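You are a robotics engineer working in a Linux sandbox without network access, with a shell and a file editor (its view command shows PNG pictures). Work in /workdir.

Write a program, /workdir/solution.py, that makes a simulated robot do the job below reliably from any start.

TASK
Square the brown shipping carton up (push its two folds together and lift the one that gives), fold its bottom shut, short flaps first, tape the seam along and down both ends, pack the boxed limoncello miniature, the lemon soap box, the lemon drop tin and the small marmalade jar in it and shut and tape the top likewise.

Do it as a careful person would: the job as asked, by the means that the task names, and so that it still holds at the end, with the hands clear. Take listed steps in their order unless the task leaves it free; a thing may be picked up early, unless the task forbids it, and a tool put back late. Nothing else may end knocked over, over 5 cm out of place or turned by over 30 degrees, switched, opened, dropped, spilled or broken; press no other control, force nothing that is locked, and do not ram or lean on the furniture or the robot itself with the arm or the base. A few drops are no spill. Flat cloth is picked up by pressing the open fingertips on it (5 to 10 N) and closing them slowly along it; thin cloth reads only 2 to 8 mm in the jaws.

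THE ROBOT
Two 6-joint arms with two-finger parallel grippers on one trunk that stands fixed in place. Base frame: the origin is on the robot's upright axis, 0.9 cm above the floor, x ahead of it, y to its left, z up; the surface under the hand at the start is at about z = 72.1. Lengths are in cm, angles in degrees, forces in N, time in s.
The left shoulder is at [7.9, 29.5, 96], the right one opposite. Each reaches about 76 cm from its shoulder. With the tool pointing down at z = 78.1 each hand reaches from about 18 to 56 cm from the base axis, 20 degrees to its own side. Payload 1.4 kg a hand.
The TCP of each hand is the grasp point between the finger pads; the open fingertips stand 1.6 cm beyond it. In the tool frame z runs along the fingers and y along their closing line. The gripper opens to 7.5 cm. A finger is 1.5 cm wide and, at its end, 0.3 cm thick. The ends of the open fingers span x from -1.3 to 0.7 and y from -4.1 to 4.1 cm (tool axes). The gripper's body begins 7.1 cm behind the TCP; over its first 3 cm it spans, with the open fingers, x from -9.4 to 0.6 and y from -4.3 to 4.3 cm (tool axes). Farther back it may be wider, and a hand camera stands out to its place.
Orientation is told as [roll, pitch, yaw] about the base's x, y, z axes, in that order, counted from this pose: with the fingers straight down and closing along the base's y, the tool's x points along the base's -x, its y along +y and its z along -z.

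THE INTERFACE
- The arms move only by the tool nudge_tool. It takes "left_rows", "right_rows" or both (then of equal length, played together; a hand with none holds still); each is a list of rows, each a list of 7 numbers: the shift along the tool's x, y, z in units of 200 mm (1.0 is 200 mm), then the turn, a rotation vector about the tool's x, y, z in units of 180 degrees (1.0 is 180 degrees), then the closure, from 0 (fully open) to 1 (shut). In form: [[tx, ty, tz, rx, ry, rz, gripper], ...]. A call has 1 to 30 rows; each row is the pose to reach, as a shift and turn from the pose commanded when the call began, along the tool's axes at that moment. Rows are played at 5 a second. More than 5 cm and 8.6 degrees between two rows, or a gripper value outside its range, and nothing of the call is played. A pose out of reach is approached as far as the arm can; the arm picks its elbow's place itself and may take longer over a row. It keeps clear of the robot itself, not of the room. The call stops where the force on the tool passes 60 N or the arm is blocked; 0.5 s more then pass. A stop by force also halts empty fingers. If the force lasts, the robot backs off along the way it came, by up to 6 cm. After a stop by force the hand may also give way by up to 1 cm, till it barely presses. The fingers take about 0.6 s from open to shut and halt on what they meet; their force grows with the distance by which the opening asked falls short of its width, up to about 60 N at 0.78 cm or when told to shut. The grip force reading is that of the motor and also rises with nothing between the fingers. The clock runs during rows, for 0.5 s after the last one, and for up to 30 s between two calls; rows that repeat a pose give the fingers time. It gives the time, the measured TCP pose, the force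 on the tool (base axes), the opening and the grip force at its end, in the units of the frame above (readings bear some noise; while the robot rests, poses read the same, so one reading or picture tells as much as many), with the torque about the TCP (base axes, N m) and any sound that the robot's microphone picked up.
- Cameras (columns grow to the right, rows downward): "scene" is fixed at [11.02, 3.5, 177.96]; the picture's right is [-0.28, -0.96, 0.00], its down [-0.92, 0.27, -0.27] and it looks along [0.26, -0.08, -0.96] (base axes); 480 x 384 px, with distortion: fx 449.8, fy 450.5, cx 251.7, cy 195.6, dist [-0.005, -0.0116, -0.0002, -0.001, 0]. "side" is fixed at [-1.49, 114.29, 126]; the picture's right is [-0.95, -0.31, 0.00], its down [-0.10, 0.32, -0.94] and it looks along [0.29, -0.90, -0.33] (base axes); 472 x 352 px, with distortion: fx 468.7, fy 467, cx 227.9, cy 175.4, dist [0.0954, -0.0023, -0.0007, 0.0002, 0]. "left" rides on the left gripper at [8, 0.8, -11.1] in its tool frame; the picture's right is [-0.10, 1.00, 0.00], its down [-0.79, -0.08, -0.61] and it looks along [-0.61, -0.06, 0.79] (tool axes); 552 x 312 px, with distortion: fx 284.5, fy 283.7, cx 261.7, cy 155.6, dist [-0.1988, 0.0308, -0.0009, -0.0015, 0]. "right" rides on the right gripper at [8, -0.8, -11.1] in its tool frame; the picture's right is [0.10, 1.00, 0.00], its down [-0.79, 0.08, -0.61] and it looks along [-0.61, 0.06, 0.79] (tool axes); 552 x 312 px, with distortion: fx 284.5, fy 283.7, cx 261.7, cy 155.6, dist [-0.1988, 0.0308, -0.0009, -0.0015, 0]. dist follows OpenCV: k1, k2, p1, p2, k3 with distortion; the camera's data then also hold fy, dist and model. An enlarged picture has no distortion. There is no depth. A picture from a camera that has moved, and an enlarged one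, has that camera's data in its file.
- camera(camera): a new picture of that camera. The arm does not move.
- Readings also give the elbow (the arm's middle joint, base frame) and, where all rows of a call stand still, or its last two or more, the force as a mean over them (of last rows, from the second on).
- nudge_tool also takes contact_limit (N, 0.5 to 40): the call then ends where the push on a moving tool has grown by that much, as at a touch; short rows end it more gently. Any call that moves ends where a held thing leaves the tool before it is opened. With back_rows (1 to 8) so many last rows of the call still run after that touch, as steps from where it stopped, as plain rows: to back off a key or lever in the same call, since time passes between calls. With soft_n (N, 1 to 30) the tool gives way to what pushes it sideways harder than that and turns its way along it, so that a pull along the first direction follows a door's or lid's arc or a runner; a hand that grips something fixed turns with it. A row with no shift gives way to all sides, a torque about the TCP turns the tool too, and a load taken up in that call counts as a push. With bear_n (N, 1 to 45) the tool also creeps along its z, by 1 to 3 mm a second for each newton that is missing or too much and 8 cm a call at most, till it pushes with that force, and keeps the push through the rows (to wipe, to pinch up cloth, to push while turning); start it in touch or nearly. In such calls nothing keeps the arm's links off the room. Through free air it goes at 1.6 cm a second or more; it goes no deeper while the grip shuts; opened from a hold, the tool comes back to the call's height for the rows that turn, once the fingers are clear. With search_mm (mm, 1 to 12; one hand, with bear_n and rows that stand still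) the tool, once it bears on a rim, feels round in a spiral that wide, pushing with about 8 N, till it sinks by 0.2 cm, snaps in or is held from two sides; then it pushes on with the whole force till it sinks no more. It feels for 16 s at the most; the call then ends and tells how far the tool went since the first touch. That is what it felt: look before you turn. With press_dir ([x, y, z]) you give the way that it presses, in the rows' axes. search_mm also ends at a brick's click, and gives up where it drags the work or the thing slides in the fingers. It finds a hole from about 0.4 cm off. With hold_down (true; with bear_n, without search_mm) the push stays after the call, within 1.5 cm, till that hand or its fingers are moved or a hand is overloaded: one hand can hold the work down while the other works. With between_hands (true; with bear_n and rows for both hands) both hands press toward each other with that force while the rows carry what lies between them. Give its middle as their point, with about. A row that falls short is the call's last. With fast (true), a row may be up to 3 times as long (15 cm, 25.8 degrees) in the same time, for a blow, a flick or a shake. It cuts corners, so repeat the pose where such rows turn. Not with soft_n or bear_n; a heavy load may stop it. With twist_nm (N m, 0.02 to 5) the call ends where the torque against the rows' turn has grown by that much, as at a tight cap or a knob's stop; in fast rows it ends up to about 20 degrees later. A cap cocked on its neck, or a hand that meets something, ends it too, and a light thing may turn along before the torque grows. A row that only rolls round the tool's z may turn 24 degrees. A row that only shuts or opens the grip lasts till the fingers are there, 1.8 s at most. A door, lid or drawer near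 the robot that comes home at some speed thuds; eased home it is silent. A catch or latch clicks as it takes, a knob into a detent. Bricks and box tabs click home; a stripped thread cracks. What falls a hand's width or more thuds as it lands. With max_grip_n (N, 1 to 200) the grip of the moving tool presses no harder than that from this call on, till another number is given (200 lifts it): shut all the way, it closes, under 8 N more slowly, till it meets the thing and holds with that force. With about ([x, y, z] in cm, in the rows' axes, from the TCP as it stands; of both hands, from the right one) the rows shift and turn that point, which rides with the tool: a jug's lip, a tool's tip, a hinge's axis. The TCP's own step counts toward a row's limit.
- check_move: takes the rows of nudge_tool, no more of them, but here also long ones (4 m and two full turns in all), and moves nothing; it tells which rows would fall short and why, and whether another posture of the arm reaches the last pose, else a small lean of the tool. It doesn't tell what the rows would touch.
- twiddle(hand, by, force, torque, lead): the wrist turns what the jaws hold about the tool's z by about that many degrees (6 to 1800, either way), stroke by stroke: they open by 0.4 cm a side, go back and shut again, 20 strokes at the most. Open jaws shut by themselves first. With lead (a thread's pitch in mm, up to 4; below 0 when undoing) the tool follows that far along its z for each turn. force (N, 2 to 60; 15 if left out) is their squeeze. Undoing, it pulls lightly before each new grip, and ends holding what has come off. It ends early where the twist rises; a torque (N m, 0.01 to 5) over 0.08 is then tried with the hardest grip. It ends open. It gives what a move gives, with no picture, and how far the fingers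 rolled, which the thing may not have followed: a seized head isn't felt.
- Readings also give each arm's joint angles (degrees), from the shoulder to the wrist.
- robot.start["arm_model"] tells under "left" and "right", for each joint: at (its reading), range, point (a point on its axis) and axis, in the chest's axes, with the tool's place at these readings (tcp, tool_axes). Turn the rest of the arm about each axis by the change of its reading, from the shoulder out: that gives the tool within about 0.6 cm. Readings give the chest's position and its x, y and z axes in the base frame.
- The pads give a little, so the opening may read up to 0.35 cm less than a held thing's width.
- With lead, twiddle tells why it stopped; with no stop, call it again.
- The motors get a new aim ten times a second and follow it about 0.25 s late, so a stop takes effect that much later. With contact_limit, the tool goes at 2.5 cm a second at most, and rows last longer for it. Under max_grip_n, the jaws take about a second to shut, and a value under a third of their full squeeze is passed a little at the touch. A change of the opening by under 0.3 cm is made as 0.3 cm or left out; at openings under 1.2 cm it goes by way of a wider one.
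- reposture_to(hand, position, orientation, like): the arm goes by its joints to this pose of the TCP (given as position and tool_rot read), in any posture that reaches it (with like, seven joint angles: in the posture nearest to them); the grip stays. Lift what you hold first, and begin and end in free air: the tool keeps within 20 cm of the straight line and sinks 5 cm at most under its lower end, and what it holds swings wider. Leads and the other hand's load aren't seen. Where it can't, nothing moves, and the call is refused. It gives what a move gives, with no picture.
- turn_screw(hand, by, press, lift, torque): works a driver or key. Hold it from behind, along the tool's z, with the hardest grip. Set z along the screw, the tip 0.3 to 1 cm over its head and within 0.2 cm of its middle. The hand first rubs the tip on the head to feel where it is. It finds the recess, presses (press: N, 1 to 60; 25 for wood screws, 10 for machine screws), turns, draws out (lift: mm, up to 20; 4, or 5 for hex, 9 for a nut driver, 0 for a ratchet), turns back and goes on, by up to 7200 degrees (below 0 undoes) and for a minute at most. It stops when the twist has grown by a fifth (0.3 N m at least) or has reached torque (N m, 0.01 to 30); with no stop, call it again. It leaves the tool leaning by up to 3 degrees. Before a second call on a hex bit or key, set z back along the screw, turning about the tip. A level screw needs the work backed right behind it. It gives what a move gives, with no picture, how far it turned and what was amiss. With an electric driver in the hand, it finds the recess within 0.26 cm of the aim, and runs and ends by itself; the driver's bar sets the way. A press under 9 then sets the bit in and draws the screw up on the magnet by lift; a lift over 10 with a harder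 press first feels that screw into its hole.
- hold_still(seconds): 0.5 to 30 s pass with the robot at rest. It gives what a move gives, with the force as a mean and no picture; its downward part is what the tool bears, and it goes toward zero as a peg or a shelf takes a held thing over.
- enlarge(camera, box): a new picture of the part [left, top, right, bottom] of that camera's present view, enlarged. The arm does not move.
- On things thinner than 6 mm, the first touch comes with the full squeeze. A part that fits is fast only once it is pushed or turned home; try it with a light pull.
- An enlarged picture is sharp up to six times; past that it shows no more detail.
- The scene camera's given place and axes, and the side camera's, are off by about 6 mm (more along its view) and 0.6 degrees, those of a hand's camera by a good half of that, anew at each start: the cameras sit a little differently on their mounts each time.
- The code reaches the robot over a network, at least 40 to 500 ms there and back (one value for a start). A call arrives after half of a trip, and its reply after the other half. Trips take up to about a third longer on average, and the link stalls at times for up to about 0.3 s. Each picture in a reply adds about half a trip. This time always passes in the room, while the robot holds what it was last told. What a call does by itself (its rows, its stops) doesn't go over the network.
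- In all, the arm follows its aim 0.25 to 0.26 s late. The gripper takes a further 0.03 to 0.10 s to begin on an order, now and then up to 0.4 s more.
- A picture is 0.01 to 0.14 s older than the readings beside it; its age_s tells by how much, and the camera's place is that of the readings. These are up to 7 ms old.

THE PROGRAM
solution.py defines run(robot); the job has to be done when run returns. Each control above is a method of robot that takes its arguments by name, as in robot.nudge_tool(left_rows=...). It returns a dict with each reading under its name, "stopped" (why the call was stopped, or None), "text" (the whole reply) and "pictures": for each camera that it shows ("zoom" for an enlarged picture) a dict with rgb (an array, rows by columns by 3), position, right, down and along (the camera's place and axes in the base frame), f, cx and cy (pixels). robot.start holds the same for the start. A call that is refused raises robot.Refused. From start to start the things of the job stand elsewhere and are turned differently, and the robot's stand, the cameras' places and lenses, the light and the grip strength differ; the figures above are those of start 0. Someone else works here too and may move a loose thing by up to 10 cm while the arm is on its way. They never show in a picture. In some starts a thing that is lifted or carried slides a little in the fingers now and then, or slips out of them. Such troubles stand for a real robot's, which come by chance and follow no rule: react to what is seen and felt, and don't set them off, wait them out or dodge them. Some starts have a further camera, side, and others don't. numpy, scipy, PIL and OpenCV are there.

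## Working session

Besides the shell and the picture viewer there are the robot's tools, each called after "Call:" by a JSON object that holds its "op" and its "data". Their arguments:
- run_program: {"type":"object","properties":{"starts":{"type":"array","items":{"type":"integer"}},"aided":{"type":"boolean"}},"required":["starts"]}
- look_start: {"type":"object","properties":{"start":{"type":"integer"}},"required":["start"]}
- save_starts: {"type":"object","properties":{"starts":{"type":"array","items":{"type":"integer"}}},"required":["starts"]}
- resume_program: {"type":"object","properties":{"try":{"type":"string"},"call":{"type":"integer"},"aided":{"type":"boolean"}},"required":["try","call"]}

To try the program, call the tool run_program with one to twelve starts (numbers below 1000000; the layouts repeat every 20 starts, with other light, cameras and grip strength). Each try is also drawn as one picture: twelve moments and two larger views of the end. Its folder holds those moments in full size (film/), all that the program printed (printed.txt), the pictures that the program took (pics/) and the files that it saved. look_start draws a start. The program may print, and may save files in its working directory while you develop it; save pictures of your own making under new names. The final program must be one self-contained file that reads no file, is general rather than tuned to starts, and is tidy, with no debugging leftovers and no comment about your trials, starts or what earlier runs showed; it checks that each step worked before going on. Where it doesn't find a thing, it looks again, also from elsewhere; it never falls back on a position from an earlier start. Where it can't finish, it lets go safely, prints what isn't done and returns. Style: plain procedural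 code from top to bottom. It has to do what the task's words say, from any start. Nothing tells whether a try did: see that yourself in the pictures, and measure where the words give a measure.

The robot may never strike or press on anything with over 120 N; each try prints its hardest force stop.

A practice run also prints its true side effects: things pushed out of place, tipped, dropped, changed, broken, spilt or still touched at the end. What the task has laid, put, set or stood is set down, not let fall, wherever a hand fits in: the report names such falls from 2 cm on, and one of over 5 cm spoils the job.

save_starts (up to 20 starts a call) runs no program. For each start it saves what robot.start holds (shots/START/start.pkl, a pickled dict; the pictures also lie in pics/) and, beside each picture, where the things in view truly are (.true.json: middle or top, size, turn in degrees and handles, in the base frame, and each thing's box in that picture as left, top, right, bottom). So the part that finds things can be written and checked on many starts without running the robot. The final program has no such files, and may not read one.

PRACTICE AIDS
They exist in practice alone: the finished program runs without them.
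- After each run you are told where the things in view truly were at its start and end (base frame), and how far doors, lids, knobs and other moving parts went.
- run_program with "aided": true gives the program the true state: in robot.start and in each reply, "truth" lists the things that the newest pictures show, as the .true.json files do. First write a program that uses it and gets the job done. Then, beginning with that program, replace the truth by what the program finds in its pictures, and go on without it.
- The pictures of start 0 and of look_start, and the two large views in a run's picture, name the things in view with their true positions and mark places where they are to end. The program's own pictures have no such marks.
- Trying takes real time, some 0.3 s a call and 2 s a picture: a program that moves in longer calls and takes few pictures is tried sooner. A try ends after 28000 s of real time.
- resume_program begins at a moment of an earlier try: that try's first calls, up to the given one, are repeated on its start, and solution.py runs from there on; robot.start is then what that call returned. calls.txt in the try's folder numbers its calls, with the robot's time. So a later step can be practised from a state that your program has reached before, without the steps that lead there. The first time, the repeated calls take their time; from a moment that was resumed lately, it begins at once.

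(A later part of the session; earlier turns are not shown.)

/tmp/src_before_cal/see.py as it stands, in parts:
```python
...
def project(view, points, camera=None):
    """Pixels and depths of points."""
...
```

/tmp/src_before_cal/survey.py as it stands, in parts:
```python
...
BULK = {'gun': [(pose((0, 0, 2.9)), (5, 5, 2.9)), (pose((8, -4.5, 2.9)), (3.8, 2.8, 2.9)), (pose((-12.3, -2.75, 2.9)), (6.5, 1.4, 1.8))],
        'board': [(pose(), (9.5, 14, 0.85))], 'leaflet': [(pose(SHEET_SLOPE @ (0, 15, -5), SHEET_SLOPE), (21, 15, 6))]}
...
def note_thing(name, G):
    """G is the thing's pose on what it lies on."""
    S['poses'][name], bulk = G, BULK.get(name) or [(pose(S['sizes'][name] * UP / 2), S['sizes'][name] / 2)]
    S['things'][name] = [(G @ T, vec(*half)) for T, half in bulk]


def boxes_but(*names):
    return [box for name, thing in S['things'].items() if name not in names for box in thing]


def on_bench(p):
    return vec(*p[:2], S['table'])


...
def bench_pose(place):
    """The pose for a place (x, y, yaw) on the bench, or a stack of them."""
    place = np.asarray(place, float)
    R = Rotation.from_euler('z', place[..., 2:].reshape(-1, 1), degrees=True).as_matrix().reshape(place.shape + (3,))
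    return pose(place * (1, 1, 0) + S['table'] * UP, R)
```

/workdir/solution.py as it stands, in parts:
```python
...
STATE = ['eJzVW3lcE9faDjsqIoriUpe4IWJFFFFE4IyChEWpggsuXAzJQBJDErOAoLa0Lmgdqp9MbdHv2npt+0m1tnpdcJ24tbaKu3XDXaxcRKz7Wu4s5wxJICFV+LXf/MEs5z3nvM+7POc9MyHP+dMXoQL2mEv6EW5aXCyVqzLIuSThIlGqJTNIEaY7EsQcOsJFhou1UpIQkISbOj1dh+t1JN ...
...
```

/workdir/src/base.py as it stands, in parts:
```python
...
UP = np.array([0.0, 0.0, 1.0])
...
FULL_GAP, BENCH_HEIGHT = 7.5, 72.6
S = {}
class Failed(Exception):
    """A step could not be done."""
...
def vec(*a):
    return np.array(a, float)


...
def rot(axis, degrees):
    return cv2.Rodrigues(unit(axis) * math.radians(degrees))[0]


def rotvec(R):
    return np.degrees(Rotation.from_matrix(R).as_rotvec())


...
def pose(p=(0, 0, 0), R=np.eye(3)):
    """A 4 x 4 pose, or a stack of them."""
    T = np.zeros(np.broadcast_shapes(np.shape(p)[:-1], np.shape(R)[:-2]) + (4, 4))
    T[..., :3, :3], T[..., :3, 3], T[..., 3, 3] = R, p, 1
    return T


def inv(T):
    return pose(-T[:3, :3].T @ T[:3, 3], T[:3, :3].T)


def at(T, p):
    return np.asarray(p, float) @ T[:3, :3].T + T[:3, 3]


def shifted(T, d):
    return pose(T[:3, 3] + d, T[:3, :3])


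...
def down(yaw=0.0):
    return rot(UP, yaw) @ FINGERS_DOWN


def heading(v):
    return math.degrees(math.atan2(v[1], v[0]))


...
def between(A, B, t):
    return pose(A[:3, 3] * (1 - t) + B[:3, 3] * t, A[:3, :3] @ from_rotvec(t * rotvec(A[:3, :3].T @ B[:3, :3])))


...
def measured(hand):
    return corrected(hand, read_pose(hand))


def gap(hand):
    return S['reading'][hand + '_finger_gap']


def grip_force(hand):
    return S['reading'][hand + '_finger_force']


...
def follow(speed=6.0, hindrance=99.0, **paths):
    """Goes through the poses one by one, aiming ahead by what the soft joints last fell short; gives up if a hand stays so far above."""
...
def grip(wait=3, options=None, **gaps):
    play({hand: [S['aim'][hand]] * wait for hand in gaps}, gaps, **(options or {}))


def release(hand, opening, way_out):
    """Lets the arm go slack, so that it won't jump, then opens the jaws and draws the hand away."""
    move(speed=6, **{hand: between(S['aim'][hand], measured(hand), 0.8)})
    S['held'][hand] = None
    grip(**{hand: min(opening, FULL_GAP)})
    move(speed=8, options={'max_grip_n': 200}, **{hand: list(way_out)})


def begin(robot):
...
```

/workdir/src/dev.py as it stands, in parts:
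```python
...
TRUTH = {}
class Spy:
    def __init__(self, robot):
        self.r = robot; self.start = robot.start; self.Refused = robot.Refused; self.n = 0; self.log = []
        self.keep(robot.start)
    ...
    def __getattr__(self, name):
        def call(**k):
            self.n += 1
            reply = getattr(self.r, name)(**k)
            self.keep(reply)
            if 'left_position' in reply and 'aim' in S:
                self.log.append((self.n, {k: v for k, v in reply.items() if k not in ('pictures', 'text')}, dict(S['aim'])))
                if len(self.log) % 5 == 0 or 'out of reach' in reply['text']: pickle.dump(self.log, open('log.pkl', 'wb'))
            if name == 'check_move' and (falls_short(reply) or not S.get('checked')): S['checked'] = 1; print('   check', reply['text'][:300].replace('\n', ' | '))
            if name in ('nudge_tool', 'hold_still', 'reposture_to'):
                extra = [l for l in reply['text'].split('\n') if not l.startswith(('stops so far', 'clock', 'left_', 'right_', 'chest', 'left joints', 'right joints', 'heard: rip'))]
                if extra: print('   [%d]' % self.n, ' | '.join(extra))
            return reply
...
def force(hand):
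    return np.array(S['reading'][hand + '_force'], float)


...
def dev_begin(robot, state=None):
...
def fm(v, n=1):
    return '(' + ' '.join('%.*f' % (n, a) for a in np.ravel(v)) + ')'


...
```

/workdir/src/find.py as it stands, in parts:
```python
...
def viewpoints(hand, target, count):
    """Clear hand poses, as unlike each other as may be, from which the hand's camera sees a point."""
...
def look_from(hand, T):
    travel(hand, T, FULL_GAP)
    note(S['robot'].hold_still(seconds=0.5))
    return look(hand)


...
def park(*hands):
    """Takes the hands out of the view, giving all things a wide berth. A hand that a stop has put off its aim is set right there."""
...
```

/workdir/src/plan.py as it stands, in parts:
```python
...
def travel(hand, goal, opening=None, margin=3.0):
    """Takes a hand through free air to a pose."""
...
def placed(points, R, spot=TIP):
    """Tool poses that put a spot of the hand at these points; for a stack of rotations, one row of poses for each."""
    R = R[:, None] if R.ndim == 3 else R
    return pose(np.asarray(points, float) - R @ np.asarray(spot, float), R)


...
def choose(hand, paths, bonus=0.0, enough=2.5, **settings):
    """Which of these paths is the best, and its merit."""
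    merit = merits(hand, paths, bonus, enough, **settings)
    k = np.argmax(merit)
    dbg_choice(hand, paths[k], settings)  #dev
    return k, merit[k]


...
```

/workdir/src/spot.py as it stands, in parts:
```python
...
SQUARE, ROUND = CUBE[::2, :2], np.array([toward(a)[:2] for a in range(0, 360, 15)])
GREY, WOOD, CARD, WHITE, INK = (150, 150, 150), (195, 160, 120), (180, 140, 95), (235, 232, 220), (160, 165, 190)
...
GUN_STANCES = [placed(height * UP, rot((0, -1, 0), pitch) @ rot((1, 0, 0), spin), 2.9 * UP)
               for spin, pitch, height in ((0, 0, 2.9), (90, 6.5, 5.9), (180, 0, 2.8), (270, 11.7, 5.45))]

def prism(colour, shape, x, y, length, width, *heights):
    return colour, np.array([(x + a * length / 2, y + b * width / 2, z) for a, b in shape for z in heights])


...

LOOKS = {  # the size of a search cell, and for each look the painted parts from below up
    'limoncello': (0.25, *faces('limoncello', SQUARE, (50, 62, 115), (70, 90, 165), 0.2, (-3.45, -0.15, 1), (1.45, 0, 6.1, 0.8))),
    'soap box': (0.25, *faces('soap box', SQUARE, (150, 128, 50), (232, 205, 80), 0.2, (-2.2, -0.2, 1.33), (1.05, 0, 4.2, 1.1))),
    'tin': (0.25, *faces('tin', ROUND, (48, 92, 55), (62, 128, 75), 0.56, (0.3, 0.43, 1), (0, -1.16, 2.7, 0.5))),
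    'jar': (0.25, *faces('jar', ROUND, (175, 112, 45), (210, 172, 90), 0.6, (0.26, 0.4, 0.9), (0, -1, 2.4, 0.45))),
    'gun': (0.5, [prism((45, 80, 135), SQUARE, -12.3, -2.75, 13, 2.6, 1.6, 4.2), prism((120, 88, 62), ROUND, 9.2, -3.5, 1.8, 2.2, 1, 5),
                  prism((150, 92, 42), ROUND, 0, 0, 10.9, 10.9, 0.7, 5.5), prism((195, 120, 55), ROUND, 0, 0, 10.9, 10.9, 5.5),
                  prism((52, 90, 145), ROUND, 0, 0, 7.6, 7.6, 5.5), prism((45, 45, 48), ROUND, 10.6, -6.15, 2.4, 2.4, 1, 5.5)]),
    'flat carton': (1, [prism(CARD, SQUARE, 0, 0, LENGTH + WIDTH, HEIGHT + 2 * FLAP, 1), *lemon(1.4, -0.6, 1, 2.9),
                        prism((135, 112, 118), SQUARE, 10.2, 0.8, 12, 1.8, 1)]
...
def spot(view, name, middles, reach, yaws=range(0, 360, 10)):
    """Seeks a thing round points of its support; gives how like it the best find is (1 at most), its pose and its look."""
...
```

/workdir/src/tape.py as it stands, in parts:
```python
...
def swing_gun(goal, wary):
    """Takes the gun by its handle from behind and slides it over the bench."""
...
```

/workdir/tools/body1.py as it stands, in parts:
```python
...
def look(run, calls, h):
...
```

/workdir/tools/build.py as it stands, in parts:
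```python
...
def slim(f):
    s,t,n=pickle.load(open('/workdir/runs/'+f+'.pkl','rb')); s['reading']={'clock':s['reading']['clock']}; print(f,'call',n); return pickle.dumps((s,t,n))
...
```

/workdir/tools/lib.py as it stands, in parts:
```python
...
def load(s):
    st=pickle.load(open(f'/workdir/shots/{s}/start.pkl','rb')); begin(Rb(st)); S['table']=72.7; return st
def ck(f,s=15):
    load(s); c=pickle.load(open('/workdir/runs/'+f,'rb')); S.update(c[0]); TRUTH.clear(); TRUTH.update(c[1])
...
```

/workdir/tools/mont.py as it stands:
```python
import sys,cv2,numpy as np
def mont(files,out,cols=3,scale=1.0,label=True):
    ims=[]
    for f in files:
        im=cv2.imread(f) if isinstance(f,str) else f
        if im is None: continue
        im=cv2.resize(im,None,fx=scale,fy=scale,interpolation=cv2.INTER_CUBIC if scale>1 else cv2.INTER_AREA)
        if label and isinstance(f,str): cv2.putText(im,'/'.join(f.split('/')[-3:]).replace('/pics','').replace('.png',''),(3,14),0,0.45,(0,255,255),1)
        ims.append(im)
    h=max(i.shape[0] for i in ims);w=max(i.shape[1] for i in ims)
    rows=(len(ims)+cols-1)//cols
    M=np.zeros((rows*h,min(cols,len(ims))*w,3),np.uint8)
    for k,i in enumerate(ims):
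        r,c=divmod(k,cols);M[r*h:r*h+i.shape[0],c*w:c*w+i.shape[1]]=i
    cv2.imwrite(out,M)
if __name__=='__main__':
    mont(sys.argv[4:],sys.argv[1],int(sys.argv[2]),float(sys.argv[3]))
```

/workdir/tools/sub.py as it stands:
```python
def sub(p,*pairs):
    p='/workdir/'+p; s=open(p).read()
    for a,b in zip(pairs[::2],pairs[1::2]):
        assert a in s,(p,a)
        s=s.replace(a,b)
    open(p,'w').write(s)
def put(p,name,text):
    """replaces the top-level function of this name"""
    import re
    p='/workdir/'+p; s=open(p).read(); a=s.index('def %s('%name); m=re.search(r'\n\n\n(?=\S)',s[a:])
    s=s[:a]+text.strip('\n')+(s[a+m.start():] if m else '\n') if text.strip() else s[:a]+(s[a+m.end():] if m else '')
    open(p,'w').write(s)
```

```bash
cd /workdir && sed -i "s/'chest', 'left joints', 'right joints', 'heard: rip'))\]/'chest', 'left joints', 'right joints', 'heard: rip')) and not (l.startswith('hardest') and l == self.hardest)]\n                self.hardest = next((l for l in reply['text'].split('\\\\n') if l.startswith('hardest')), self.hardest)/; s/self.n = 0; self.log = \[\]/self.n = 0; self.log = []; self.hardest = ''/" src/dev.py; awk '!/hardest/ || !s[$(NF-1)]++ || /heard|stopped/' runs/112_start128/printed.txt | cut -c1-170 | head -60
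```

```text
   choose r free 0.6@7 room 3 z (0.77 0.58 -0.27) q (-76 69 82 82 27 -69)
   roll over 0 2.18
{'centre': [38.8, -49.5, 75.5], 'yaw': -35.0, 'tilt': 0, 'handles': [[30.1, -45.6, 75.5]], 'call': 137}
{'centre': [38.8, -49.5, 75.5], 'yaw': -35.0, 'tilt': 0, 'handles': [[30.1, -45.6, 75.5]], 'call': 143}
goal 1 now 0
   choose r free -29.8@8 room -92 z (0.32 0.15 0.94) q (-47 149 14 -156 71 -171)
   roll over 0 2.18
   [153] the right forearm leant on something, up to 72 N | hardest press of base, trunk or arm so far: 68 N | stopped in row 10 (right hand): the arm was blocked (forear
FAIL a hand met something    FAILED [153] play:370 < move:391 < follow:398 < roll_gun_over:1889
   [154] the right forearm leant on something, up to 32 N | hardest press of base, trunk or arm so far: 68 N
   bearings right (3.8 6.1)
   [157] heard: thud, thud | hardest press of base, trunk or arm so far: 68 N
{'centre': [27.1, -44.0, 75.5], 'yaw': 21.0, 'tilt': 0, 'handles': [[19.0, -49.0, 75.5]], 'call': 160}
{'centre': [27.1, -44.0, 75.5], 'yaw': 21.0, 'tilt': 0, 'handles': [[19.0, -49.0, 75.5]], 'call': 165}
goal 2 now 0
   choose r free -6.9@6 room 3 z (0.99 0.11 -0.02) q (-105 76 109 83 21 -65)
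   roll over 0 2.18
   unreachable ('(23.2 -47.9 81.6)', '(-91 69 117 79 6 -58)', '2')
FAIL the right hand cannot reach where it should go    FAILED [174] within_reach:272 < play:350 < move:391 < follow:398 < roll_gun_over:1889
   bearings right (2.3 5.6)
   [178] heard: thud | hardest press of base, trunk or arm so far: 68 N
{'centre': [15.9, -47.9, 75.3], 'yaw': 72.0, 'tilt': 174, 'handles': [[11.4, -56.2, 74.5]], 'call': 181}
{'centre': [15.9, -47.9, 75.3], 'yaw': 72.0, 'tilt': 174, 'handles': [[11.4, -56.2, 74.5]], 'call': 185}
goal 3 now 0
   choose r free 2.9@1 room 37 z (0.22 0.26 -0.94) q (-91 30 117 49 78 36)
   roll over 0 2.18
{'centre': [18.5, -50.2, 75.2], 'yaw': 50.0, 'tilt': 174, 'handles': [[11.2, -56.2, 74.3]], 'call': 202}
Traceback (most recent call last):
  File "solution.py", line 2727, in run
    F = true_gun(goal)
  File "solution.py", line 2715, in true_gun
    pickle.dump((stance, F, [slim(x) for x in (look('scene', F[:3, 3], 38), v)], S['table']), open('gun_%04d.pkl' % S['robot'].n, 'wb'))
                                                                            ^
UnboundLocalError: cannot access local variable 'v' where it is not associated with a value
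```

View /workdir/runs/112_start128/film.png

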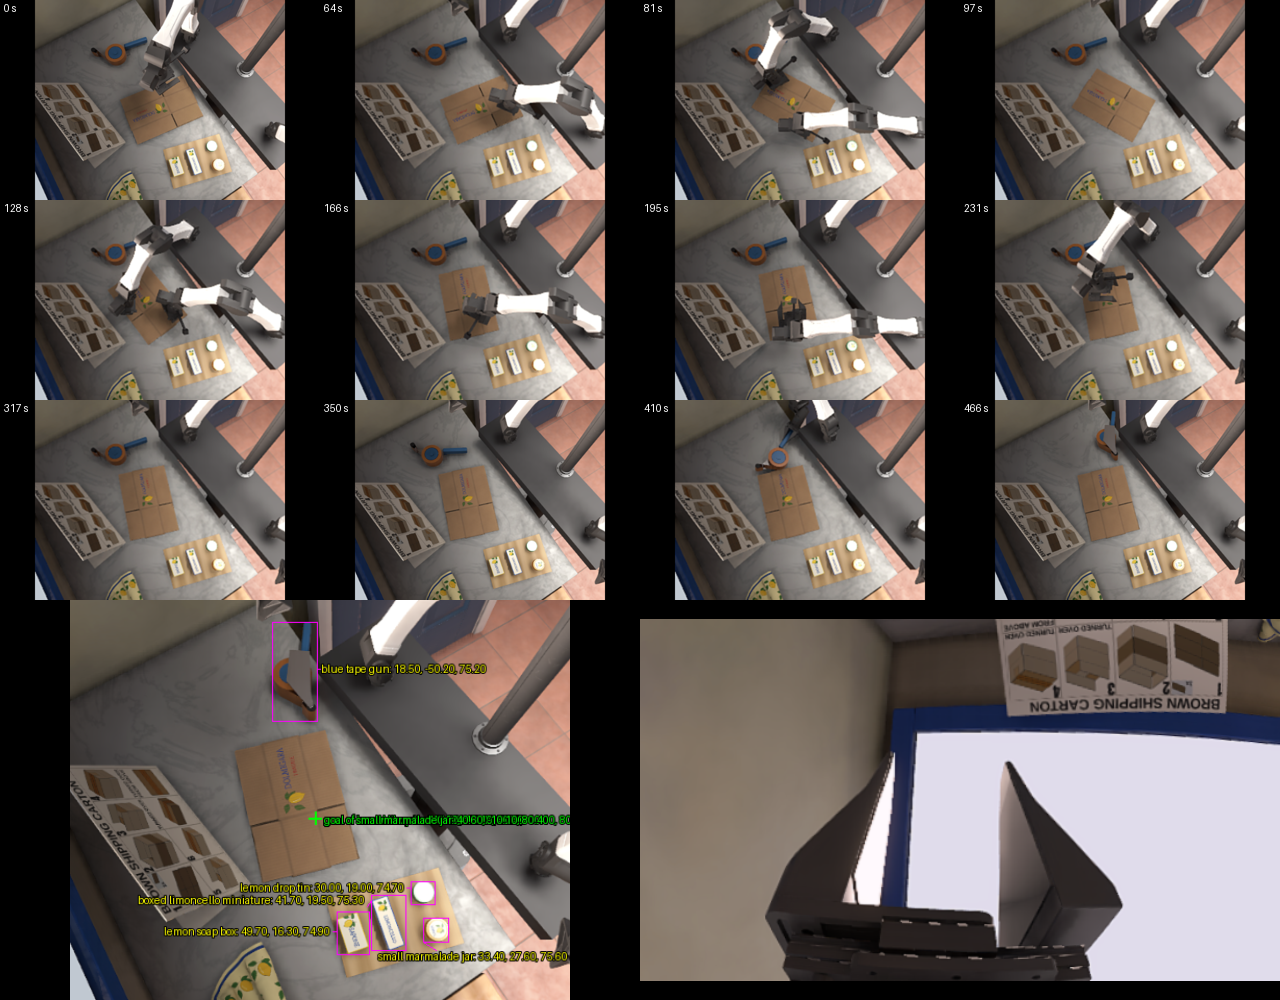

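```bash
cd /workdir && cat > /tmp/e.py <<'EOF'
exec(open('tools/sub.py').read())
put('src/tape.py','roll_gun_over','''def gun_rolls(F, stance):
    """Paths on which the right hand takes the handle and rolls the gun toward its proper face, and how sure each is to get it over."""
    G, handle, body = F @ GUN_STANCES[stance], vec(-9, -2.75, 2.9), np.vstack([points for _, points in LOOKS['gun'][1]])
    for goal, share, swing in itertools.product(globals().get('GOALS') or ((1, 3) if stance == 2 else [0]), (1, 0.85, 0.7, 0.5)[:2 + stance % 2 * 2], range(-60, 61, 15)):
        end = pose(R=rot(UP, swing)) @ F @ GUN_STANCES[goal]
        way = [placed(at(G, handle), between(G, end, share * t)[:3, :3], handle) for t in (0, 0, 0, 0.25, 0.5, 0.75, 1, 1, 1)]
        way = [shifted(T, (S['table'] + rise - at(T, body)[:, 2].min()) * UP) for T, rise in zip(way, (0, 0, 2, 2, 2, 2, 2, 1, 1))]
        for lean, yaw in itertools.product(range(10, 61, 10), (0, 180)):
            path = way @ inv(G) @ placed(at(G, handle), F[:3, :3] @ rot((0, -1, 0), lean) @ down(yaw), (0, 0, 0.2))
            path[::8] = path[::8] @ pose((0, 0, -5))
            yield path, 2 * share - abs(swing) / 100 - lean / 100


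def roll_gun_over(stance):
    """Gives a gun that has landed on another face a quarter turn."""
    F = S['poses']['gun']
    S['things']['gun'] = [(F @ GUN_STANCES[stance] @ T, vec(*half)) for T, half in BULK['gun']]
    paths, bonus = map(np.array, zip(*gun_rolls(F, stance)))
    k, merit = choose('right', paths, bonus, 1.5, opening=5, boxes=boxes_but('gun'), touching=True)
    print('   roll over', stance, '%.1f %.1f' % (merit - bonus[k], bonus[k]))  #dev
    if merit < bonus[k]:
        raise Failed('the tape gun cannot be turned over')
    travel('right', paths[k, 0], 6.5)
    follow(right=paths[k, :2])
    grip(right=0, wait=5)
    if gap('right') > 1.5:
        follow(right=paths[k, 2:8])
    release('right', 5, [measured('right') @ pose((0, 0, -5))])
''')
sub('src/spot.py',"(180, 0, 2.8)","(180, 5.5, 2.9)")
EOF
python3 /tmp/e.py; cat > /tmp/a.py <<'EOF'
exec(open('/workdir/tools/lib.py').read())
ck('110_start128/ck_1.pkl'); S['things']={}
for p in ((32,-50),(45,-45),(45,-60),(35,-70),(52,-52)):
  for st,g in ((1,None),(2,None),(3,None),(3,[2]),(0,[3])):
    GOALS=g; o=[]
    for yaw in range(-60,121,20):
        paths,bonus=map(np.array,zip(*gun_rolls(bench_pose((*p,yaw)),st)))
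        k,m=choose('right',paths,bonus,1.5,opening=5,boxes=[],touching=True)
        o.append('%5.1f/%.1f'%(max(m-bonus[k],-9),bonus[k]))
    print(p,st,g or '   ',*o)
EOF
python3 /tmp/a.py
```

```text
(32, -50) 1       0.2/1.1  -9.0/1.4  -9.0/1.4   1.8/0.7   1.9/0.3   1.9/0.3   1.9/0.8   1.8/1.2   1.8/1.3   1.7/1.3
(32, -50) 2      -1.3/1.0  -9.0/1.4  -9.0/1.6  -5.6/1.1  -6.3/1.0  -5.0/1.0  -3.4/1.3  -1.3/1.4   0.9/1.2   1.7/1.1
(32, -50) 3       1.0/0.8  -6.5/1.1  -4.9/1.0   1.7/0.6   1.7/0.2  -9.0/1.9  -9.0/1.9  -9.0/1.9   1.7/1.0   1.5/1.1
(32, -50) 3 [2]   1.4/1.0  -6.5/1.4  -4.9/1.4   1.8/0.7   1.9/0.3   1.8/0.8   2.0/0.9   1.9/1.1   1.8/1.3   1.6/1.3
(32, -50) 0 [3]  -9.0/1.1  -9.0/1.4  -9.0/1.4  -5.0/1.1  -2.4/1.0   1.3/1.1   1.6/1.4   1.7/1.6   1.7/1.4   1.5/1.4
(45, -45) 1       1.8/0.6   1.8/1.0   1.8/1.3   1.9/1.3   1.9/1.1   2.0/1.0   2.0/0.9   1.9/1.3   1.4/1.3  -9.0/1.9
(45, -45) 2       1.7/1.4   1.8/1.4   1.7/1.4   1.2/1.4   1.7/1.3   1.7/1.1   1.8/1.0  -3.4/1.4   0.5/1.4  -9.0/1.8
(45, -45) 3       1.7/1.3   1.7/1.4   1.8/1.2   1.8/0.8   1.8/0.5  -0.9/0.0  -9.0/1.9  -9.0/1.4  -9.0/1.6  -9.0/1.3
(45, -45) 3 [2]   1.8/0.6   1.9/0.8   2.0/1.1   1.7/1.6   1.7/1.4   1.7/1.3   2.0/0.9   1.8/1.3  -9.0/1.9  -9.0/1.9
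(45, -45) 0 [3]  -9.0/1.6   1.3/1.1   1.5/1.4   1.5/1.6   1.7/1.4   1.9/1.1   1.8/1.3   1.8/1.6  -9.0/1.9  -9.0/1.8
(45, -60) 1       1.8/0.8   1.8/1.2   1.9/1.3   1.9/1.3   2.0/1.1   1.9/1.1   1.7/1.3  -9.0/1.9  -9.0/1.9  -9.0/1.9
(45, -60) 2       1.8/1.6   1.7/1.4   1.6/1.1   1.7/1.3   1.7/1.3   1.8/1.1   1.5/1.0  -9.0/1.9  -9.0/1.9  -9.0/1.9
(45, -60) 3       1.7/1.6   1.9/1.2   1.8/0.9   1.8/0.6   1.6/-0.1  -9.0/1.1  -9.0/1.3  -9.0/1.3  -9.0/1.4  -9.0/1.6
(45, -60) 3 [2]   2.1/0.6   1.8/1.2   1.7/1.6   1.7/1.6   2.0/1.3   2.0/1.1   1.7/1.3  -9.0/1.9  -9.0/1.9  -9.0/1.9
(45, -60) 0 [3]   1.6/1.0   1.7/1.3   1.9/1.5   1.9/1.4   2.0/1.3   1.9/1.1  -9.0/1.9  -9.0/1.9  -9.0/1.9  -9.0/1.8
(35, -70) 1       1.7/1.2   1.9/1.3   1.9/1.3   1.9/1.3   1.7/1.3   1.8/1.3  -9.0/1.9  -9.0/1.9  -9.0/1.8  -9.0/1.8
(35, -70) 2       1.7/1.4   1.8/1.0   1.5/1.4   1.7/1.3   1.8/1.1   1.8/1.0  -9.0/1.9  -9.0/1.9  -9.0/1.8  -9.0/1.8
(35, -70) 3       2.0/1.2   1.9/1.0   1.8/0.6   1.6/0.0  -9.0/1.1  -9.0/1.3  -9.0/1.3  -9.0/1.3  -9.0/1.6  -9.0/1.8
(35, -70) 3 [2]   1.9/1.1   1.7/1.6   1.7/1.6   2.0/1.3   1.9/1.1   1.8/1.3  -9.0/1.9  -9.0/1.9  -9.0/1.8  -9.0/1.9
(35, -70) 0 [3]   1.5/1.4   1.8/1.5   1.8/1.6   2.0/1.3   2.0/1.1  -9.0/1.9  -9.0/1.9  -9.0/1.9  -9.0/1.8  -9.0/1.6
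(52, -52) 1       1.7/0.7   1.8/1.0   1.8/1.3   1.9/1.3   1.9/1.3   2.0/1.1   1.8/1.3  -9.0/1.9  -9.0/1.9  -9.0/1.9
(52, -52) 2       2.0/1.6   1.8/1.6   1.8/1.1   1.5/1.4   1.5/1.4   1.7/1.3   1.9/1.0  -9.0/1.9  -9.0/1.9  -9.0/1.8
(52, -52) 3       1.7/1.6   2.0/1.3   1.9/1.1   1.8/0.8   1.7/0.4  -9.0/0.8  -9.0/1.3  -9.0/1.3  -9.0/1.0  -9.0/1.4
(52, -52) 3 [2]   1.9/0.6   1.9/1.0   1.9/1.2   1.7/1.6   2.0/1.3   2.0/1.3   1.9/1.3  -9.0/1.9  -9.0/1.9  -9.0/1.9
(52, -52) 0 [3]   1.3/1.0   1.4/1.3   1.8/1.4   1.9/1.6   1.9/1.4   1.9/1.3   0.8/1.4  -9.0/1.9  -9.0/1.9  -9.0/1.8
```

```bash
cd /workdir && cat > exp/gunroll.py <<'EOF'
#use base plan see spot find survey square handle tape close pack main dev
SEE_LEGS = False
def true_gun(guess):
    V = [look_from('right', T) for T in viewpoints('right', S['poses']['gun'][:3, 3] + 5 * UP, 3)]
    park('right'); V.insert(0, look('scene', S['poses']['gun'][:3, 3], 38))
    t = TRUTH['blue tape gun']; print({k: t[k] for k in ('centre', 'yaw', 'tilt', 'handles', 'call')})
    stance = 0 if t['tilt'] < 30 else 2 if t['tilt'] > 150 else guess
    c, h = vec(*t['centre']), vec(*t['handles'][0])
    d = GUN_STANCES[stance][:3, :3] @ vec(9.3, 1.82, 0)
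    R = rot(UP, heading(c - h) - heading(d))
    F = pose(on_bench(c - R @ at(GUN_STANCES[stance], (-3.8, -0.93, 2.9))), R)
    pickle.dump((stance, F, [slim(x) for x in V], S['table']), open('gun_%04d.pkl' % S['robot'].n, 'wb'))
    return stance, F
def run(robot):
    global GOALS
    begin(robot); dev_begin(robot, STATE); S['verbose'] = 3
    stance = 0
    for goal in (3, 2, 1, 0, 3, 0):
        if stance == 0:
            note_thing('gun', S['poses']['gun']); swing_gun(bench_pose((44, -54, 5)), False); park('right')
        if (goal - stance) % 2 == 0: break
        GOALS = [goal]
        roll_gun_over(stance)
        S['things']['gun'] = [(S['poses']['gun'], vec(18, 12, 9))]
        park('right')
        stance, S['poses']['gun'] = true_gun(goal if goal % 2 else stance)
        print('goal', goal, 'now', stance)
EOF
python3 tools/build.py exp/gunroll.py 110_start128/ck_1
```

```text
110_start128/ck_1 call 119
```

Call:
{"op": "resume_program", "data": {"try": "110_start128", "call": 119, "aided": true}}

```text
start 128: the program ran to its end; ended at 395 s after 43 calls; force stops 0; side effects: none; picture: runs/113_start128/film.png
truly, at the start (base frame, cm): boxed limoncello miniature middle [41.7, 19.5, 75.3], turned 72.0 degrees; brown shipping carton inside top [29.7, -14.3, 80.4], turned -13.0 degrees; lemon soap box middle [49.7, 16.3, 74.9], turned 72.0 degrees; lemon drop tin middle [30.0, 19.0, 74.7], turned 69.0 degrees; small marmalade jar middle [33.4, 27.6, 75.6], turned 69.0 degrees; terracotta tile middle [40.9, 64.7, 73.0], turned 85.0 degrees; brown shipping carton left bottom flap middle [25.4, -17.4, 73.4], turned to 0.0 degrees (shut 90.0, open 0.0); brown shipping carton left wall middle [27.3, -9.1, 73.4], turned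 to 2.0 degrees (shut 90.0, open 0.0); brown shipping carton front bottom flap middle [28.7, -18.6, 72.7], turned to 0.0 degrees (shut 90.0, open 0.0); brown shipping carton left top flap middle [29.3, -0.9, 73.4], turned to 0.0 degrees (shut 90.0, open 0.0); brown shipping carton back bottom flap middle [43.3, -22.0, 73.7], turned to 0.0 degrees (shut 90.0, open 0.0); brown shipping carton back wall middle [45.4, -13.3, 73.7], turned to 178.0 degrees (shut 90.0, open 0.0); brown shipping carton front top flap middle [32.8, -1.3, 72.7], turned to 0.0 degrees (shut 90.0, open 0.0); brown shipping carton back top flap middle [47.4, -4.7, 73.7], turned to 0.0 degrees (shut 90.0, open 0.0); folded blue t-shirt middle [60.2, 62.2, 77.7], turned -95.0 degrees; folded blue t-shirt middle [60.2, 61.7, 75.6], turned -93.0 degrees
truly, at the end (base frame, cm): boxed limoncello miniature middle [41.7, 19.5, 75.3], turned 72.0 degrees; brown shipping carton inside top [40.9, -5.9, 80.4], turned -117.0 degrees; lemon soap box middle [49.7, 16.3, 74.9], turned 72.0 degrees; lemon drop tin middle [30.0, 19.0, 74.7], turned 69.0 degrees; small marmalade jar middle [33.4, 27.6, 75.6], turned 69.0 degrees; blue tape gun middle [37.6, -43.4, 75.3], turned -41.0 degrees
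truly, parts that move: brown shipping carton left bottom flap turns from 90 (shut) to 0 (open) degrees: 0 at the start, 0 to 0 on the way, 0 at the end; brown shipping carton left wall turns from 90 (shut) to 0 (open) degrees: 2 at the start, 2 to 2 on the way, 2 at the end; brown shipping carton front bottom flap turns from 90 (shut) to 0 (open) degrees: 0 at the start, 0 to 0 on the way, 0 at the end; brown shipping carton left top flap turns from 90 (shut) to 0 (open) degrees: 0 at the start, -0.7 to 0.3 on the way, -0.7 at the end; brown shipping carton back bottom flap turns from 90 (shut) to 0 (open) degrees: 0 at the start, 0 to 0.5 on the way, 0.5 at the end; brown shipping carton back wall turns from 90 (shut) to 0 (open) degrees: 178 at the start, 178 to 178 on the way, 178 at the end; brown shipping carton front top flap turns from 90 (shut) to 0 (open) degrees: 0 at the start, 0 to 0.3 on the way, 0.3 at the end; brown shipping carton back top flap turns from 90 (shut) to 0 (open) degrees: 0 at the start, -0.4 to 0.5 on the way, -0.4 at the end
   choose r free 4.7@1 room 33 z (0.00 0.00 -1.00) q (-39 40 87 53 90 -44)
   choose r free 4.4@8 room 14 z (0.05 -0.98 -0.20) q (-10 44 137 -49 162 -39)
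   roll over 0 1.9 1.4
   [149] heard: thud, thud | stopped in row 14 (right hand): the held thing left the tool; the commanded pose is now the measured one
{'centre': [37.6, -43.4, 75.3], 'yaw': -41.0, 'tilt': 176, 'handles': [[31.8, -36.0, 74.7]], 'call': 162}
goal 3 now 2
```

```bash
cd /workdir && cat > /tmp/a.py <<'EOF'
exec(open('/workdir/tools/lib.py').read())
ck('110_start128/ck_1.pkl'); h='right'
for n,r,a in pickle.load(open('/workdir/runs/113_start128/log.pkl','rb')):
    if 136<=n<=153:
        S['reading']=r; M=measured(h)
        print(n,fm(M[:3,3]),'err',fm(M[:3,3]-a[h][:3,3]),fm(rotvec(M[:3,:3]@a[h][:3,:3].T),0),'z',fm(M[:3,2],2),'y',fm(M[:3,1],2),'F',fm(force(h),0),'%.2f/%.0f'%(gap(h),grip_force(h)),r.get('heard') or '')
st,F,V,z=pickle.load(open(glob.glob('/workdir/runs/113_start128/gun_*')[0],'rb'))
ims=[]
G=F@GUN_STANCES[st]
for v in V:
    im=v['rgb'][:,:,::-1].copy(); k=480/im.shape[1]; im=cv2.resize(im,None,fx=k*1.5,fy=k*1.5)
    for x in range(-10,13,5):
        for y in range(-10,6,5):
            cv2.circle(im,tuple((project(v,at(G,(x,y,0)))[0]*k*1.5).astype(int)),2,(0,255,0) if x or y else (0,0,255),-1)
    o=np.zeros((576,720,3),np.uint8); o[:im.shape[0],:im.shape[1]]=im[:576,:720]; ims.append(o)
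cv2.imwrite('/tmp/a.png',np.vstack([np.hstack(ims[:2]),np.hstack(ims[2:4])[:410]]))
EOF
python3 /tmp/a.py
```

```text
136 (34.3 -57.8 79.8) err (-0.1 -0.2 0.4) (-0 -0 -0) z (0.18 0.01 -0.98) y (-0.08 1.00 -0.01) F (0 -0 0) 6.48/0 
137 (35.0 -57.4 74.3) err (-0.2 -0.1 0.1) (-0 0 -0) z (0.17 0.02 -0.99) y (-0.09 1.00 0.00) F (-0 0 1) 6.48/0 
138 (35.1 -57.4 74.3) err (-0.2 -0.1 0.1) (-0 0 -0) z (0.17 0.02 -0.99) y (-0.09 1.00 0.00) F (-0 0 1) 2.18/58 
139 (34.3 -57.1 75.3) err (-0.9 0.4 -1.2) (1 2 -0) z (0.14 0.03 -0.99) y (-0.09 1.00 0.02) F (2 -1 -5) 2.18/58 
140 (34.3 -56.9 78.9) err (-1.8 0.8 -1.5) (3 4 -0) z (0.15 -0.29 -0.94) y (-0.02 0.96 -0.30) F (-1 1 -3) 2.18/58 
141 (35.1 -56.9 80.5) err (-1.9 1.0 -1.9) (4 5 1) z (0.16 -0.60 -0.78) y (0.05 0.80 -0.60) F (-1 -0 -4) 2.18/59 
142 (35.6 -57.2 81.7) err (-1.3 0.7 -1.8) (3 5 1) z (0.12 -0.85 -0.52) y (0.14 0.53 -0.83) F (-0 0 -2) 2.18/58 
143 (35.4 -57.4 81.2) err (-0.6 0.2 -1.6) (3 6 2) z (0.05 -0.98 -0.20) y (0.17 0.21 -0.96) F (1 1 -2) 2.18/58 
144 (35.0 -57.2 80.2) err (-0.9 0.3 -1.7) (3 7 2) z (0.04 -0.98 -0.21) y (0.17 0.21 -0.96) F (-2 0 -1) 2.18/58 
145 (34.7 -57.1 79.7) err (-0.4 0.2 -0.8) (1 3 1) z (0.04 -0.98 -0.22) y (0.14 0.22 -0.97) F (1 0 -1) 2.18/58 
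146 (34.9 -57.2 80.0) err (-0.3 0.1 -0.5) (1 2 1) z (0.05 -0.98 -0.21) y (0.16 0.22 -0.96) F (0 0 -0) 4.98/0 
147 (34.6 -52.4 80.7) err (-0.1 -0.1 -0.5) (1 0 0) z (0.05 -0.98 -0.22) y (0.16 0.22 -0.96) F (2 -3 -5) 4.98/1 
148 (39.5 -53.9 89.7) err (-0.6 0.2 -2.0) (2 7 2) z (0.05 -0.99 -0.13) y (0.31 0.14 -0.94) F (-3 0 -3) 5.04/3 
149 (40.1 -49.9 111.0) err (10.3 -9.1 -7.5) (-21 9 -3) z (0.57 -0.59 -0.57) y (0.45 0.81 -0.39) F (0 -1 0) 4.98/0 thud, thud
150 (29.9 -41.0 118.2) err (0.1 -0.1 -0.3) (-0 0 -0) z (0.69 -0.33 -0.65) y (0.43 0.90 -0.01) F (0 0 -2) 4.98/0 
151 (42.1 -42.6 96.1) err (0.0 -0.2 0.2) (0 -1 -0) z (0.14 -0.75 -0.65) y (-0.97 -0.24 0.07) F (-2 -1 1) 7.48/0 
152 (42.1 -42.6 96.1) err (0.0 -0.2 0.2) (0 -1 -0) z (0.14 -0.75 -0.65) y (-0.97 -0.24 0.07) F (-0 -1 2) 7.48/0 
```

View /tmp/a.png

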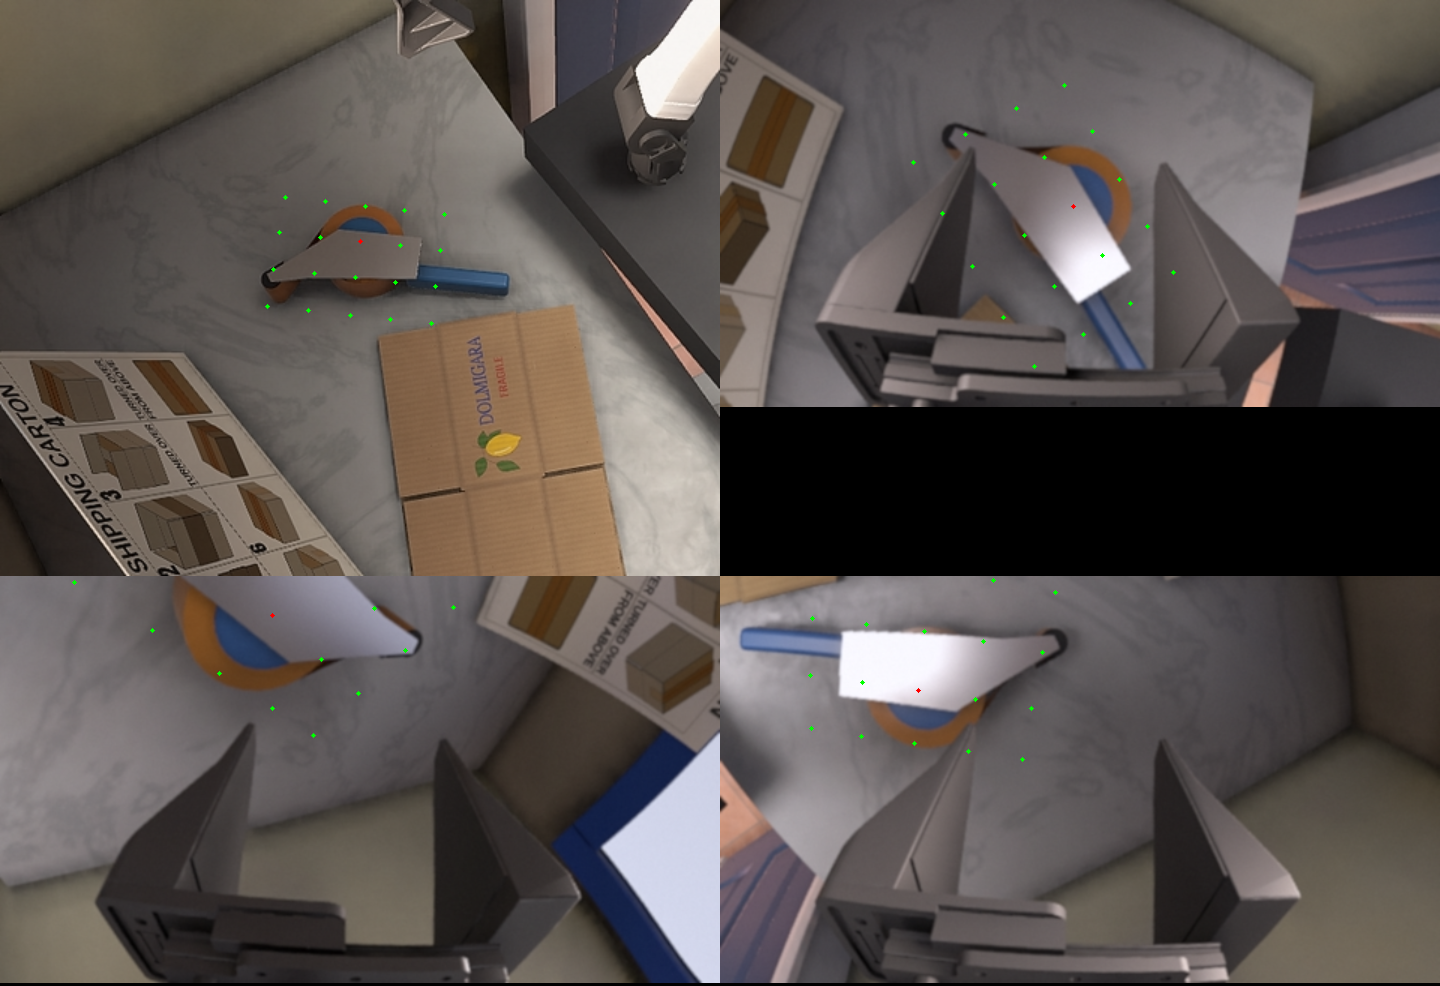

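```bash
cd /workdir && cat > /tmp/e.py <<'EOF'
exec(open('tools/sub.py').read())
put('src/tape.py','gun_rolls','''def gun_rolls(F, stance):
    """Paths on which the right hand takes the handle and rolls the gun past its tipping point, and how much each is liked."""
    G, handle, body = F @ GUN_STANCES[stance], vec(-10, -2.75, 2.9), np.vstack([points for _, points in LOOKS['gun'][1]])
    goals, shares = ((1, 3), (0.95, 0.85)) if stance == 2 else ([0], (0.65, 0.5))
    if globals().get('GOALS'): goals, shares = GOALS, shares if stance else (0.95, 0.85)  #dev
    for goal, share, swing in itertools.product(goals, shares, range(-60, 61, 15)):
        end = pose(R=rot(UP, swing)) @ F @ GUN_STANCES[goal]
        way = [placed(at(G, handle), between(G, end, share * t)[:3, :3], handle) for t in (0, 0.25, 0.5, 0.75, 1, 1, 1)]
        way = [G, G] + [shifted(T, (S['table'] + 1.5 - at(T, body)[:, 2].min()) * UP) for T in way]
        for lean, yaw in itertools.product(range(10, 61, 10), (0, 180)):
            path = way @ inv(G) @ placed(at(G, handle), F[:3, :3] @ rot((0, -1, 0), lean) @ down(yaw), (0, 0, 0.4))
            path[::8] = path[::8] @ pose((0, 0, -7))
            yield path, 2 * share - abs(swing) / 100 - lean / 100
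''')
put('src/tape.py','roll_gun_over','''def roll_gun_over(stance):
    """Gives a gun that has landed on another face a quarter turn."""
    F = S['poses']['gun']
    S['things']['gun'] = [(F @ GUN_STANCES[stance] @ T, vec(*half)) for T, half in BULK['gun']]
    paths, bonus = map(np.array, zip(*gun_rolls(F, stance)))
    k, merit = choose('right', paths, bonus, 1.5, opening=FULL_GAP, boxes=boxes_but('gun'), touching=True)
    print('   roll over', stance, '%.1f %.1f' % (merit - bonus[k], bonus[k]))  #dev
    if merit < bonus[k] - 1:
        raise Failed('the tape gun cannot be turned over')
    travel('right', paths[k, 0], FULL_GAP)
    follow(right=paths[k, :2])
    grip(right=0, wait=5)
    if gap('right') > 1.5:
        follow(right=paths[k, 2:8])
    release('right', FULL_GAP, [measured('right') @ pose((0, 0, -7))])
''')
sub('src/spot.py',"""    'gun': (0.5, [prism((45, 80, 135), SQUARE, -12.3, -2.75, 13, 2.6, 1.6, 4.2), prism((120, 88, 62), ROUND, 9.2, -3.5, 1.8, 2.2, 1, 5),
                  prism((150, 92, 42), ROUND, 0, 0, 10.9, 10.9, 0.7, 5.5), prism((195, 120, 55), ROUND, 0, 0, 10.9, 10.9, 5.5),
                  prism((52, 90, 145), ROUND, 0, 0, 7.6, 7.6, 5.5), prism((45, 45, 48), ROUND, 10.6, -6.15, 2.4, 2.4, 1, 5.5)]),
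""","""    'gun': (0.5, *gun_faces()),
""","""LOOKS = {""",'''def gun_faces():
    """How the tape gun looks in each of its stances."""
    handle, blade = prism((45, 80, 135), SQUARE, -12.3, -2.75, 13, 2.6, 1.6, 4.2), prism((120, 88, 62), ROUND, 9.2, -3.5, 1.8, 2.2, 1, 5)
    tape, roller = prism((150, 92, 42), ROUND, 0, 0, 10.9, 10.9, 0.7, 5.5), prism((45, 45, 48), ROUND, 10.6, -6.15, 2.4, 2.4, 1, 5.5)
    outer, inner = ([prism((195, 120, 55), ROUND, 0, 0, 10.9, 10.9, z), prism((52, 90, 145), ROUND, 0, 0, 7.6, 7.6, z)] for z in (5.5, 0.7))
    plate = GREY, np.array([(-7.3, 1.3, 0), (2.5, 1.3, 0), (10.8, -6.2, 0), (-7.3, -4.2, 0)])
    edge = [handle, roller, ((175, 108, 50), blade[1]), ((175, 108, 50), tape[1])]
    looks = [handle, blade, tape, *outer, roller], edge, [handle, blade, tape, *inner, roller, plate], edge
    return [[(colour, at(T, points)) for colour, points in parts] for T, parts in zip(GUN_STANCES, looks)]


LOOKS = {''',"(180, 5.5, 2.9)","(180, 4.5, 2.9)")
EOF
python3 /tmp/e.py; python3 tools/build.py exp/gunroll.py 110_start128/ck_1
```

```text
110_start128/ck_1 call 119
!! DUPLICATE [] MISSING ['GOALS']
```

Call:
{"op": "resume_program", "data": {"try": "110_start128", "call": 119, "aided": true}}

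```text
start 128: the program ran to its end; ended at 392 s after 42 calls; force stops 0; side effects: none; picture: runs/114_start128/film.png
truly, at the start (base frame, cm): boxed limoncello miniature middle [41.7, 19.5, 75.3], turned 72.0 degrees; brown shipping carton inside top [29.7, -14.3, 80.4], turned -13.0 degrees; lemon soap box middle [49.7, 16.3, 74.9], turned 72.0 degrees; lemon drop tin middle [30.0, 19.0, 74.7], turned 69.0 degrees; small marmalade jar middle [33.4, 27.6, 75.6], turned 69.0 degrees; terracotta tile middle [40.9, 64.7, 73.0], turned 85.0 degrees; brown shipping carton left bottom flap middle [25.4, -17.4, 73.4], turned to 0.0 degrees (shut 90.0, open 0.0); brown shipping carton left wall middle [27.3, -9.1, 73.4], turned to 2.0 degrees (shut 90.0, open 0.0); brown shipping carton front bottom flap middle [28.7, -18.6, 72.7], turned to 0.0 degrees (shut 90.0, open 0.0); brown shipping carton left top flap middle [29.3, -0.9, 73.4], turned to 0.0 degrees (shut 90.0, open 0.0); brown shipping carton back bottom flap middle [43.3, -22.0, 73.7], turned to 0.0 degrees (shut 90.0, open 0.0); brown shipping carton back wall middle [45.4, -13.3, 73.7], turned to 178.0 degrees (shut 90.0, open 0.0); brown shipping carton front top flap middle [32.8, -1.3, 72.7], turned to 0.0 degrees (shut 90.0, open 0.0); brown shipping carton back top flap middle [47.4, -4.7, 73.7], turned to 0.0 degrees (shut 90.0, open 0.0); folded blue t-shirt middle [60.2, 62.2, 77.7], turned -95.0 degrees; folded blue t-shirt middle [60.2, 61.7, 75.6], turned -93.0 degrees
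truly, at the end (base frame, cm): boxed limoncello miniature middle [41.7, 19.5, 75.3], turned 72.0 degrees; brown shipping carton inside top [40.4, -10.1, 80.8], turned -114.0 degrees; lemon soap box middle [49.7, 16.3, 74.9], turned 72.0 degrees; lemon drop tin middle [30.0, 19.0, 74.7], turned 69.0 degrees; small marmalade jar middle [33.4, 27.6, 75.6], turned 69.0 degrees
truly, parts that move: brown shipping carton left bottom flap turns from 90 (shut) to 0 (open) degrees: 0 at the start, 0 to 0 on the way, 0 at the end; brown shipping carton left wall turns from 90 (shut) to 0 (open) degrees: 2 at the start, 2 to 2 on the way, 2 at the end; brown shipping carton front bottom flap turns from 90 (shut) to 0 (open) degrees: 0 at the start, 0 to 0.2 on the way, 0.2 at the end; brown shipping carton left top flap turns from 90 (shut) to 0 (open) degrees: 0 at the start, 0 to 0.3 on the way, 0.2 at the end; brown shipping carton back bottom flap turns from 90 (shut) to 0 (open) degrees: 0 at the start, 0 to 0.4 on the way, 0.4 at the end; brown shipping carton back wall turns from 90 (shut) to 0 (open) degrees: 178 at the start, 178 to 178 on the way, 178 at the end; brown shipping carton front top flap turns from 90 (shut) to 0 (open) degrees: 0 at the start, 0 to 0.2 on the way, 0.2 at the end; brown shipping carton back top flap turns from 90 (shut) to 0 (open) degrees: 0 at the start, 0 to 0.5 on the way, 0.4 at the end
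   choose r free 4.7@1 room 33 z (0.00 0.00 -1.00) q (-39 40 87 53 90 -44)
   choose r free 3.2@8 room 11 z (0.05 -0.98 -0.20) q (-7 40 139 -38 165 -30)
   roll over 0 1.8 1.4
{'centre': [45.3, -36.8, 76.0], 'yaw': -9.0, 'tilt': 175, 'handles': [[36.4, -33.7, 76.8]], 'call': 158}
goal 3 now 2
```

```bash
cd /workdir && sed -i 's/113_start/114_start/g' /tmp/a.py && python3 /tmp/a.py | sed -n 7,16p
```

```text
142 (34.5 -57.1 81.3) err (-1.3 0.7 -1.8) (4 6 2) z (0.13 -0.84 -0.52) y (0.13 0.54 -0.83) F (-2 0 -2) 2.18/58 
143 (34.2 -57.1 80.6) err (-0.8 0.3 -1.6) (3 7 2) z (0.05 -0.98 -0.21) y (0.17 0.21 -0.96) F (-0 0 -2) 2.18/58 
144 (34.2 -57.2 80.5) err (-0.8 0.3 -1.7) (3 7 2) z (0.05 -0.98 -0.20) y (0.18 0.20 -0.96) F (-0 -1 -3) 2.18/58 
145 (33.7 -57.1 79.9) err (-0.7 0.1 -1.0) (2 4 1) z (0.04 -0.98 -0.22) y (0.14 0.22 -0.97) F (-2 -1 -5) 2.18/58 
146 (34.1 -57.2 80.6) err (-0.2 0.0 -0.3) (0 1 0) z (0.05 -0.98 -0.19) y (0.19 0.20 -0.96) F (-0 0 -1) 7.50/0 
147 (33.8 -50.4 81.4) err (-0.1 -0.1 -0.5) (1 -0 0) z (0.05 -0.98 -0.21) y (0.19 0.22 -0.96) F (-0 -2 -3) 7.50/0 
148 (39.1 -51.5 90.1) err (-0.6 -0.1 -1.8) (2 6 2) z (0.04 -0.99 -0.11) y (0.41 0.12 -0.91) F (-1 -2 -6) 7.50/0 
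149 (29.9 -41.0 118.1) err (0.1 -0.1 -0.4) (-0 0 0) z (0.69 -0.32 -0.65) y (0.42 0.91 -0.01) F (1 -0 -1) 7.50/0 
150 (41.9 -42.5 96.0) err (-0.2 -0.2 0.1) (1 -0 -0) z (0.14 -0.74 -0.65) y (-0.97 -0.24 0.07) F (0 1 1) 7.50/0 
151 (41.9 -42.5 96.0) err (-0.2 -0.2 0.1) (1 -0 -0) z (0.14 -0.74 -0.65) y (-0.97 -0.24 0.07) F (-0 0 2) 7.50/0 
```

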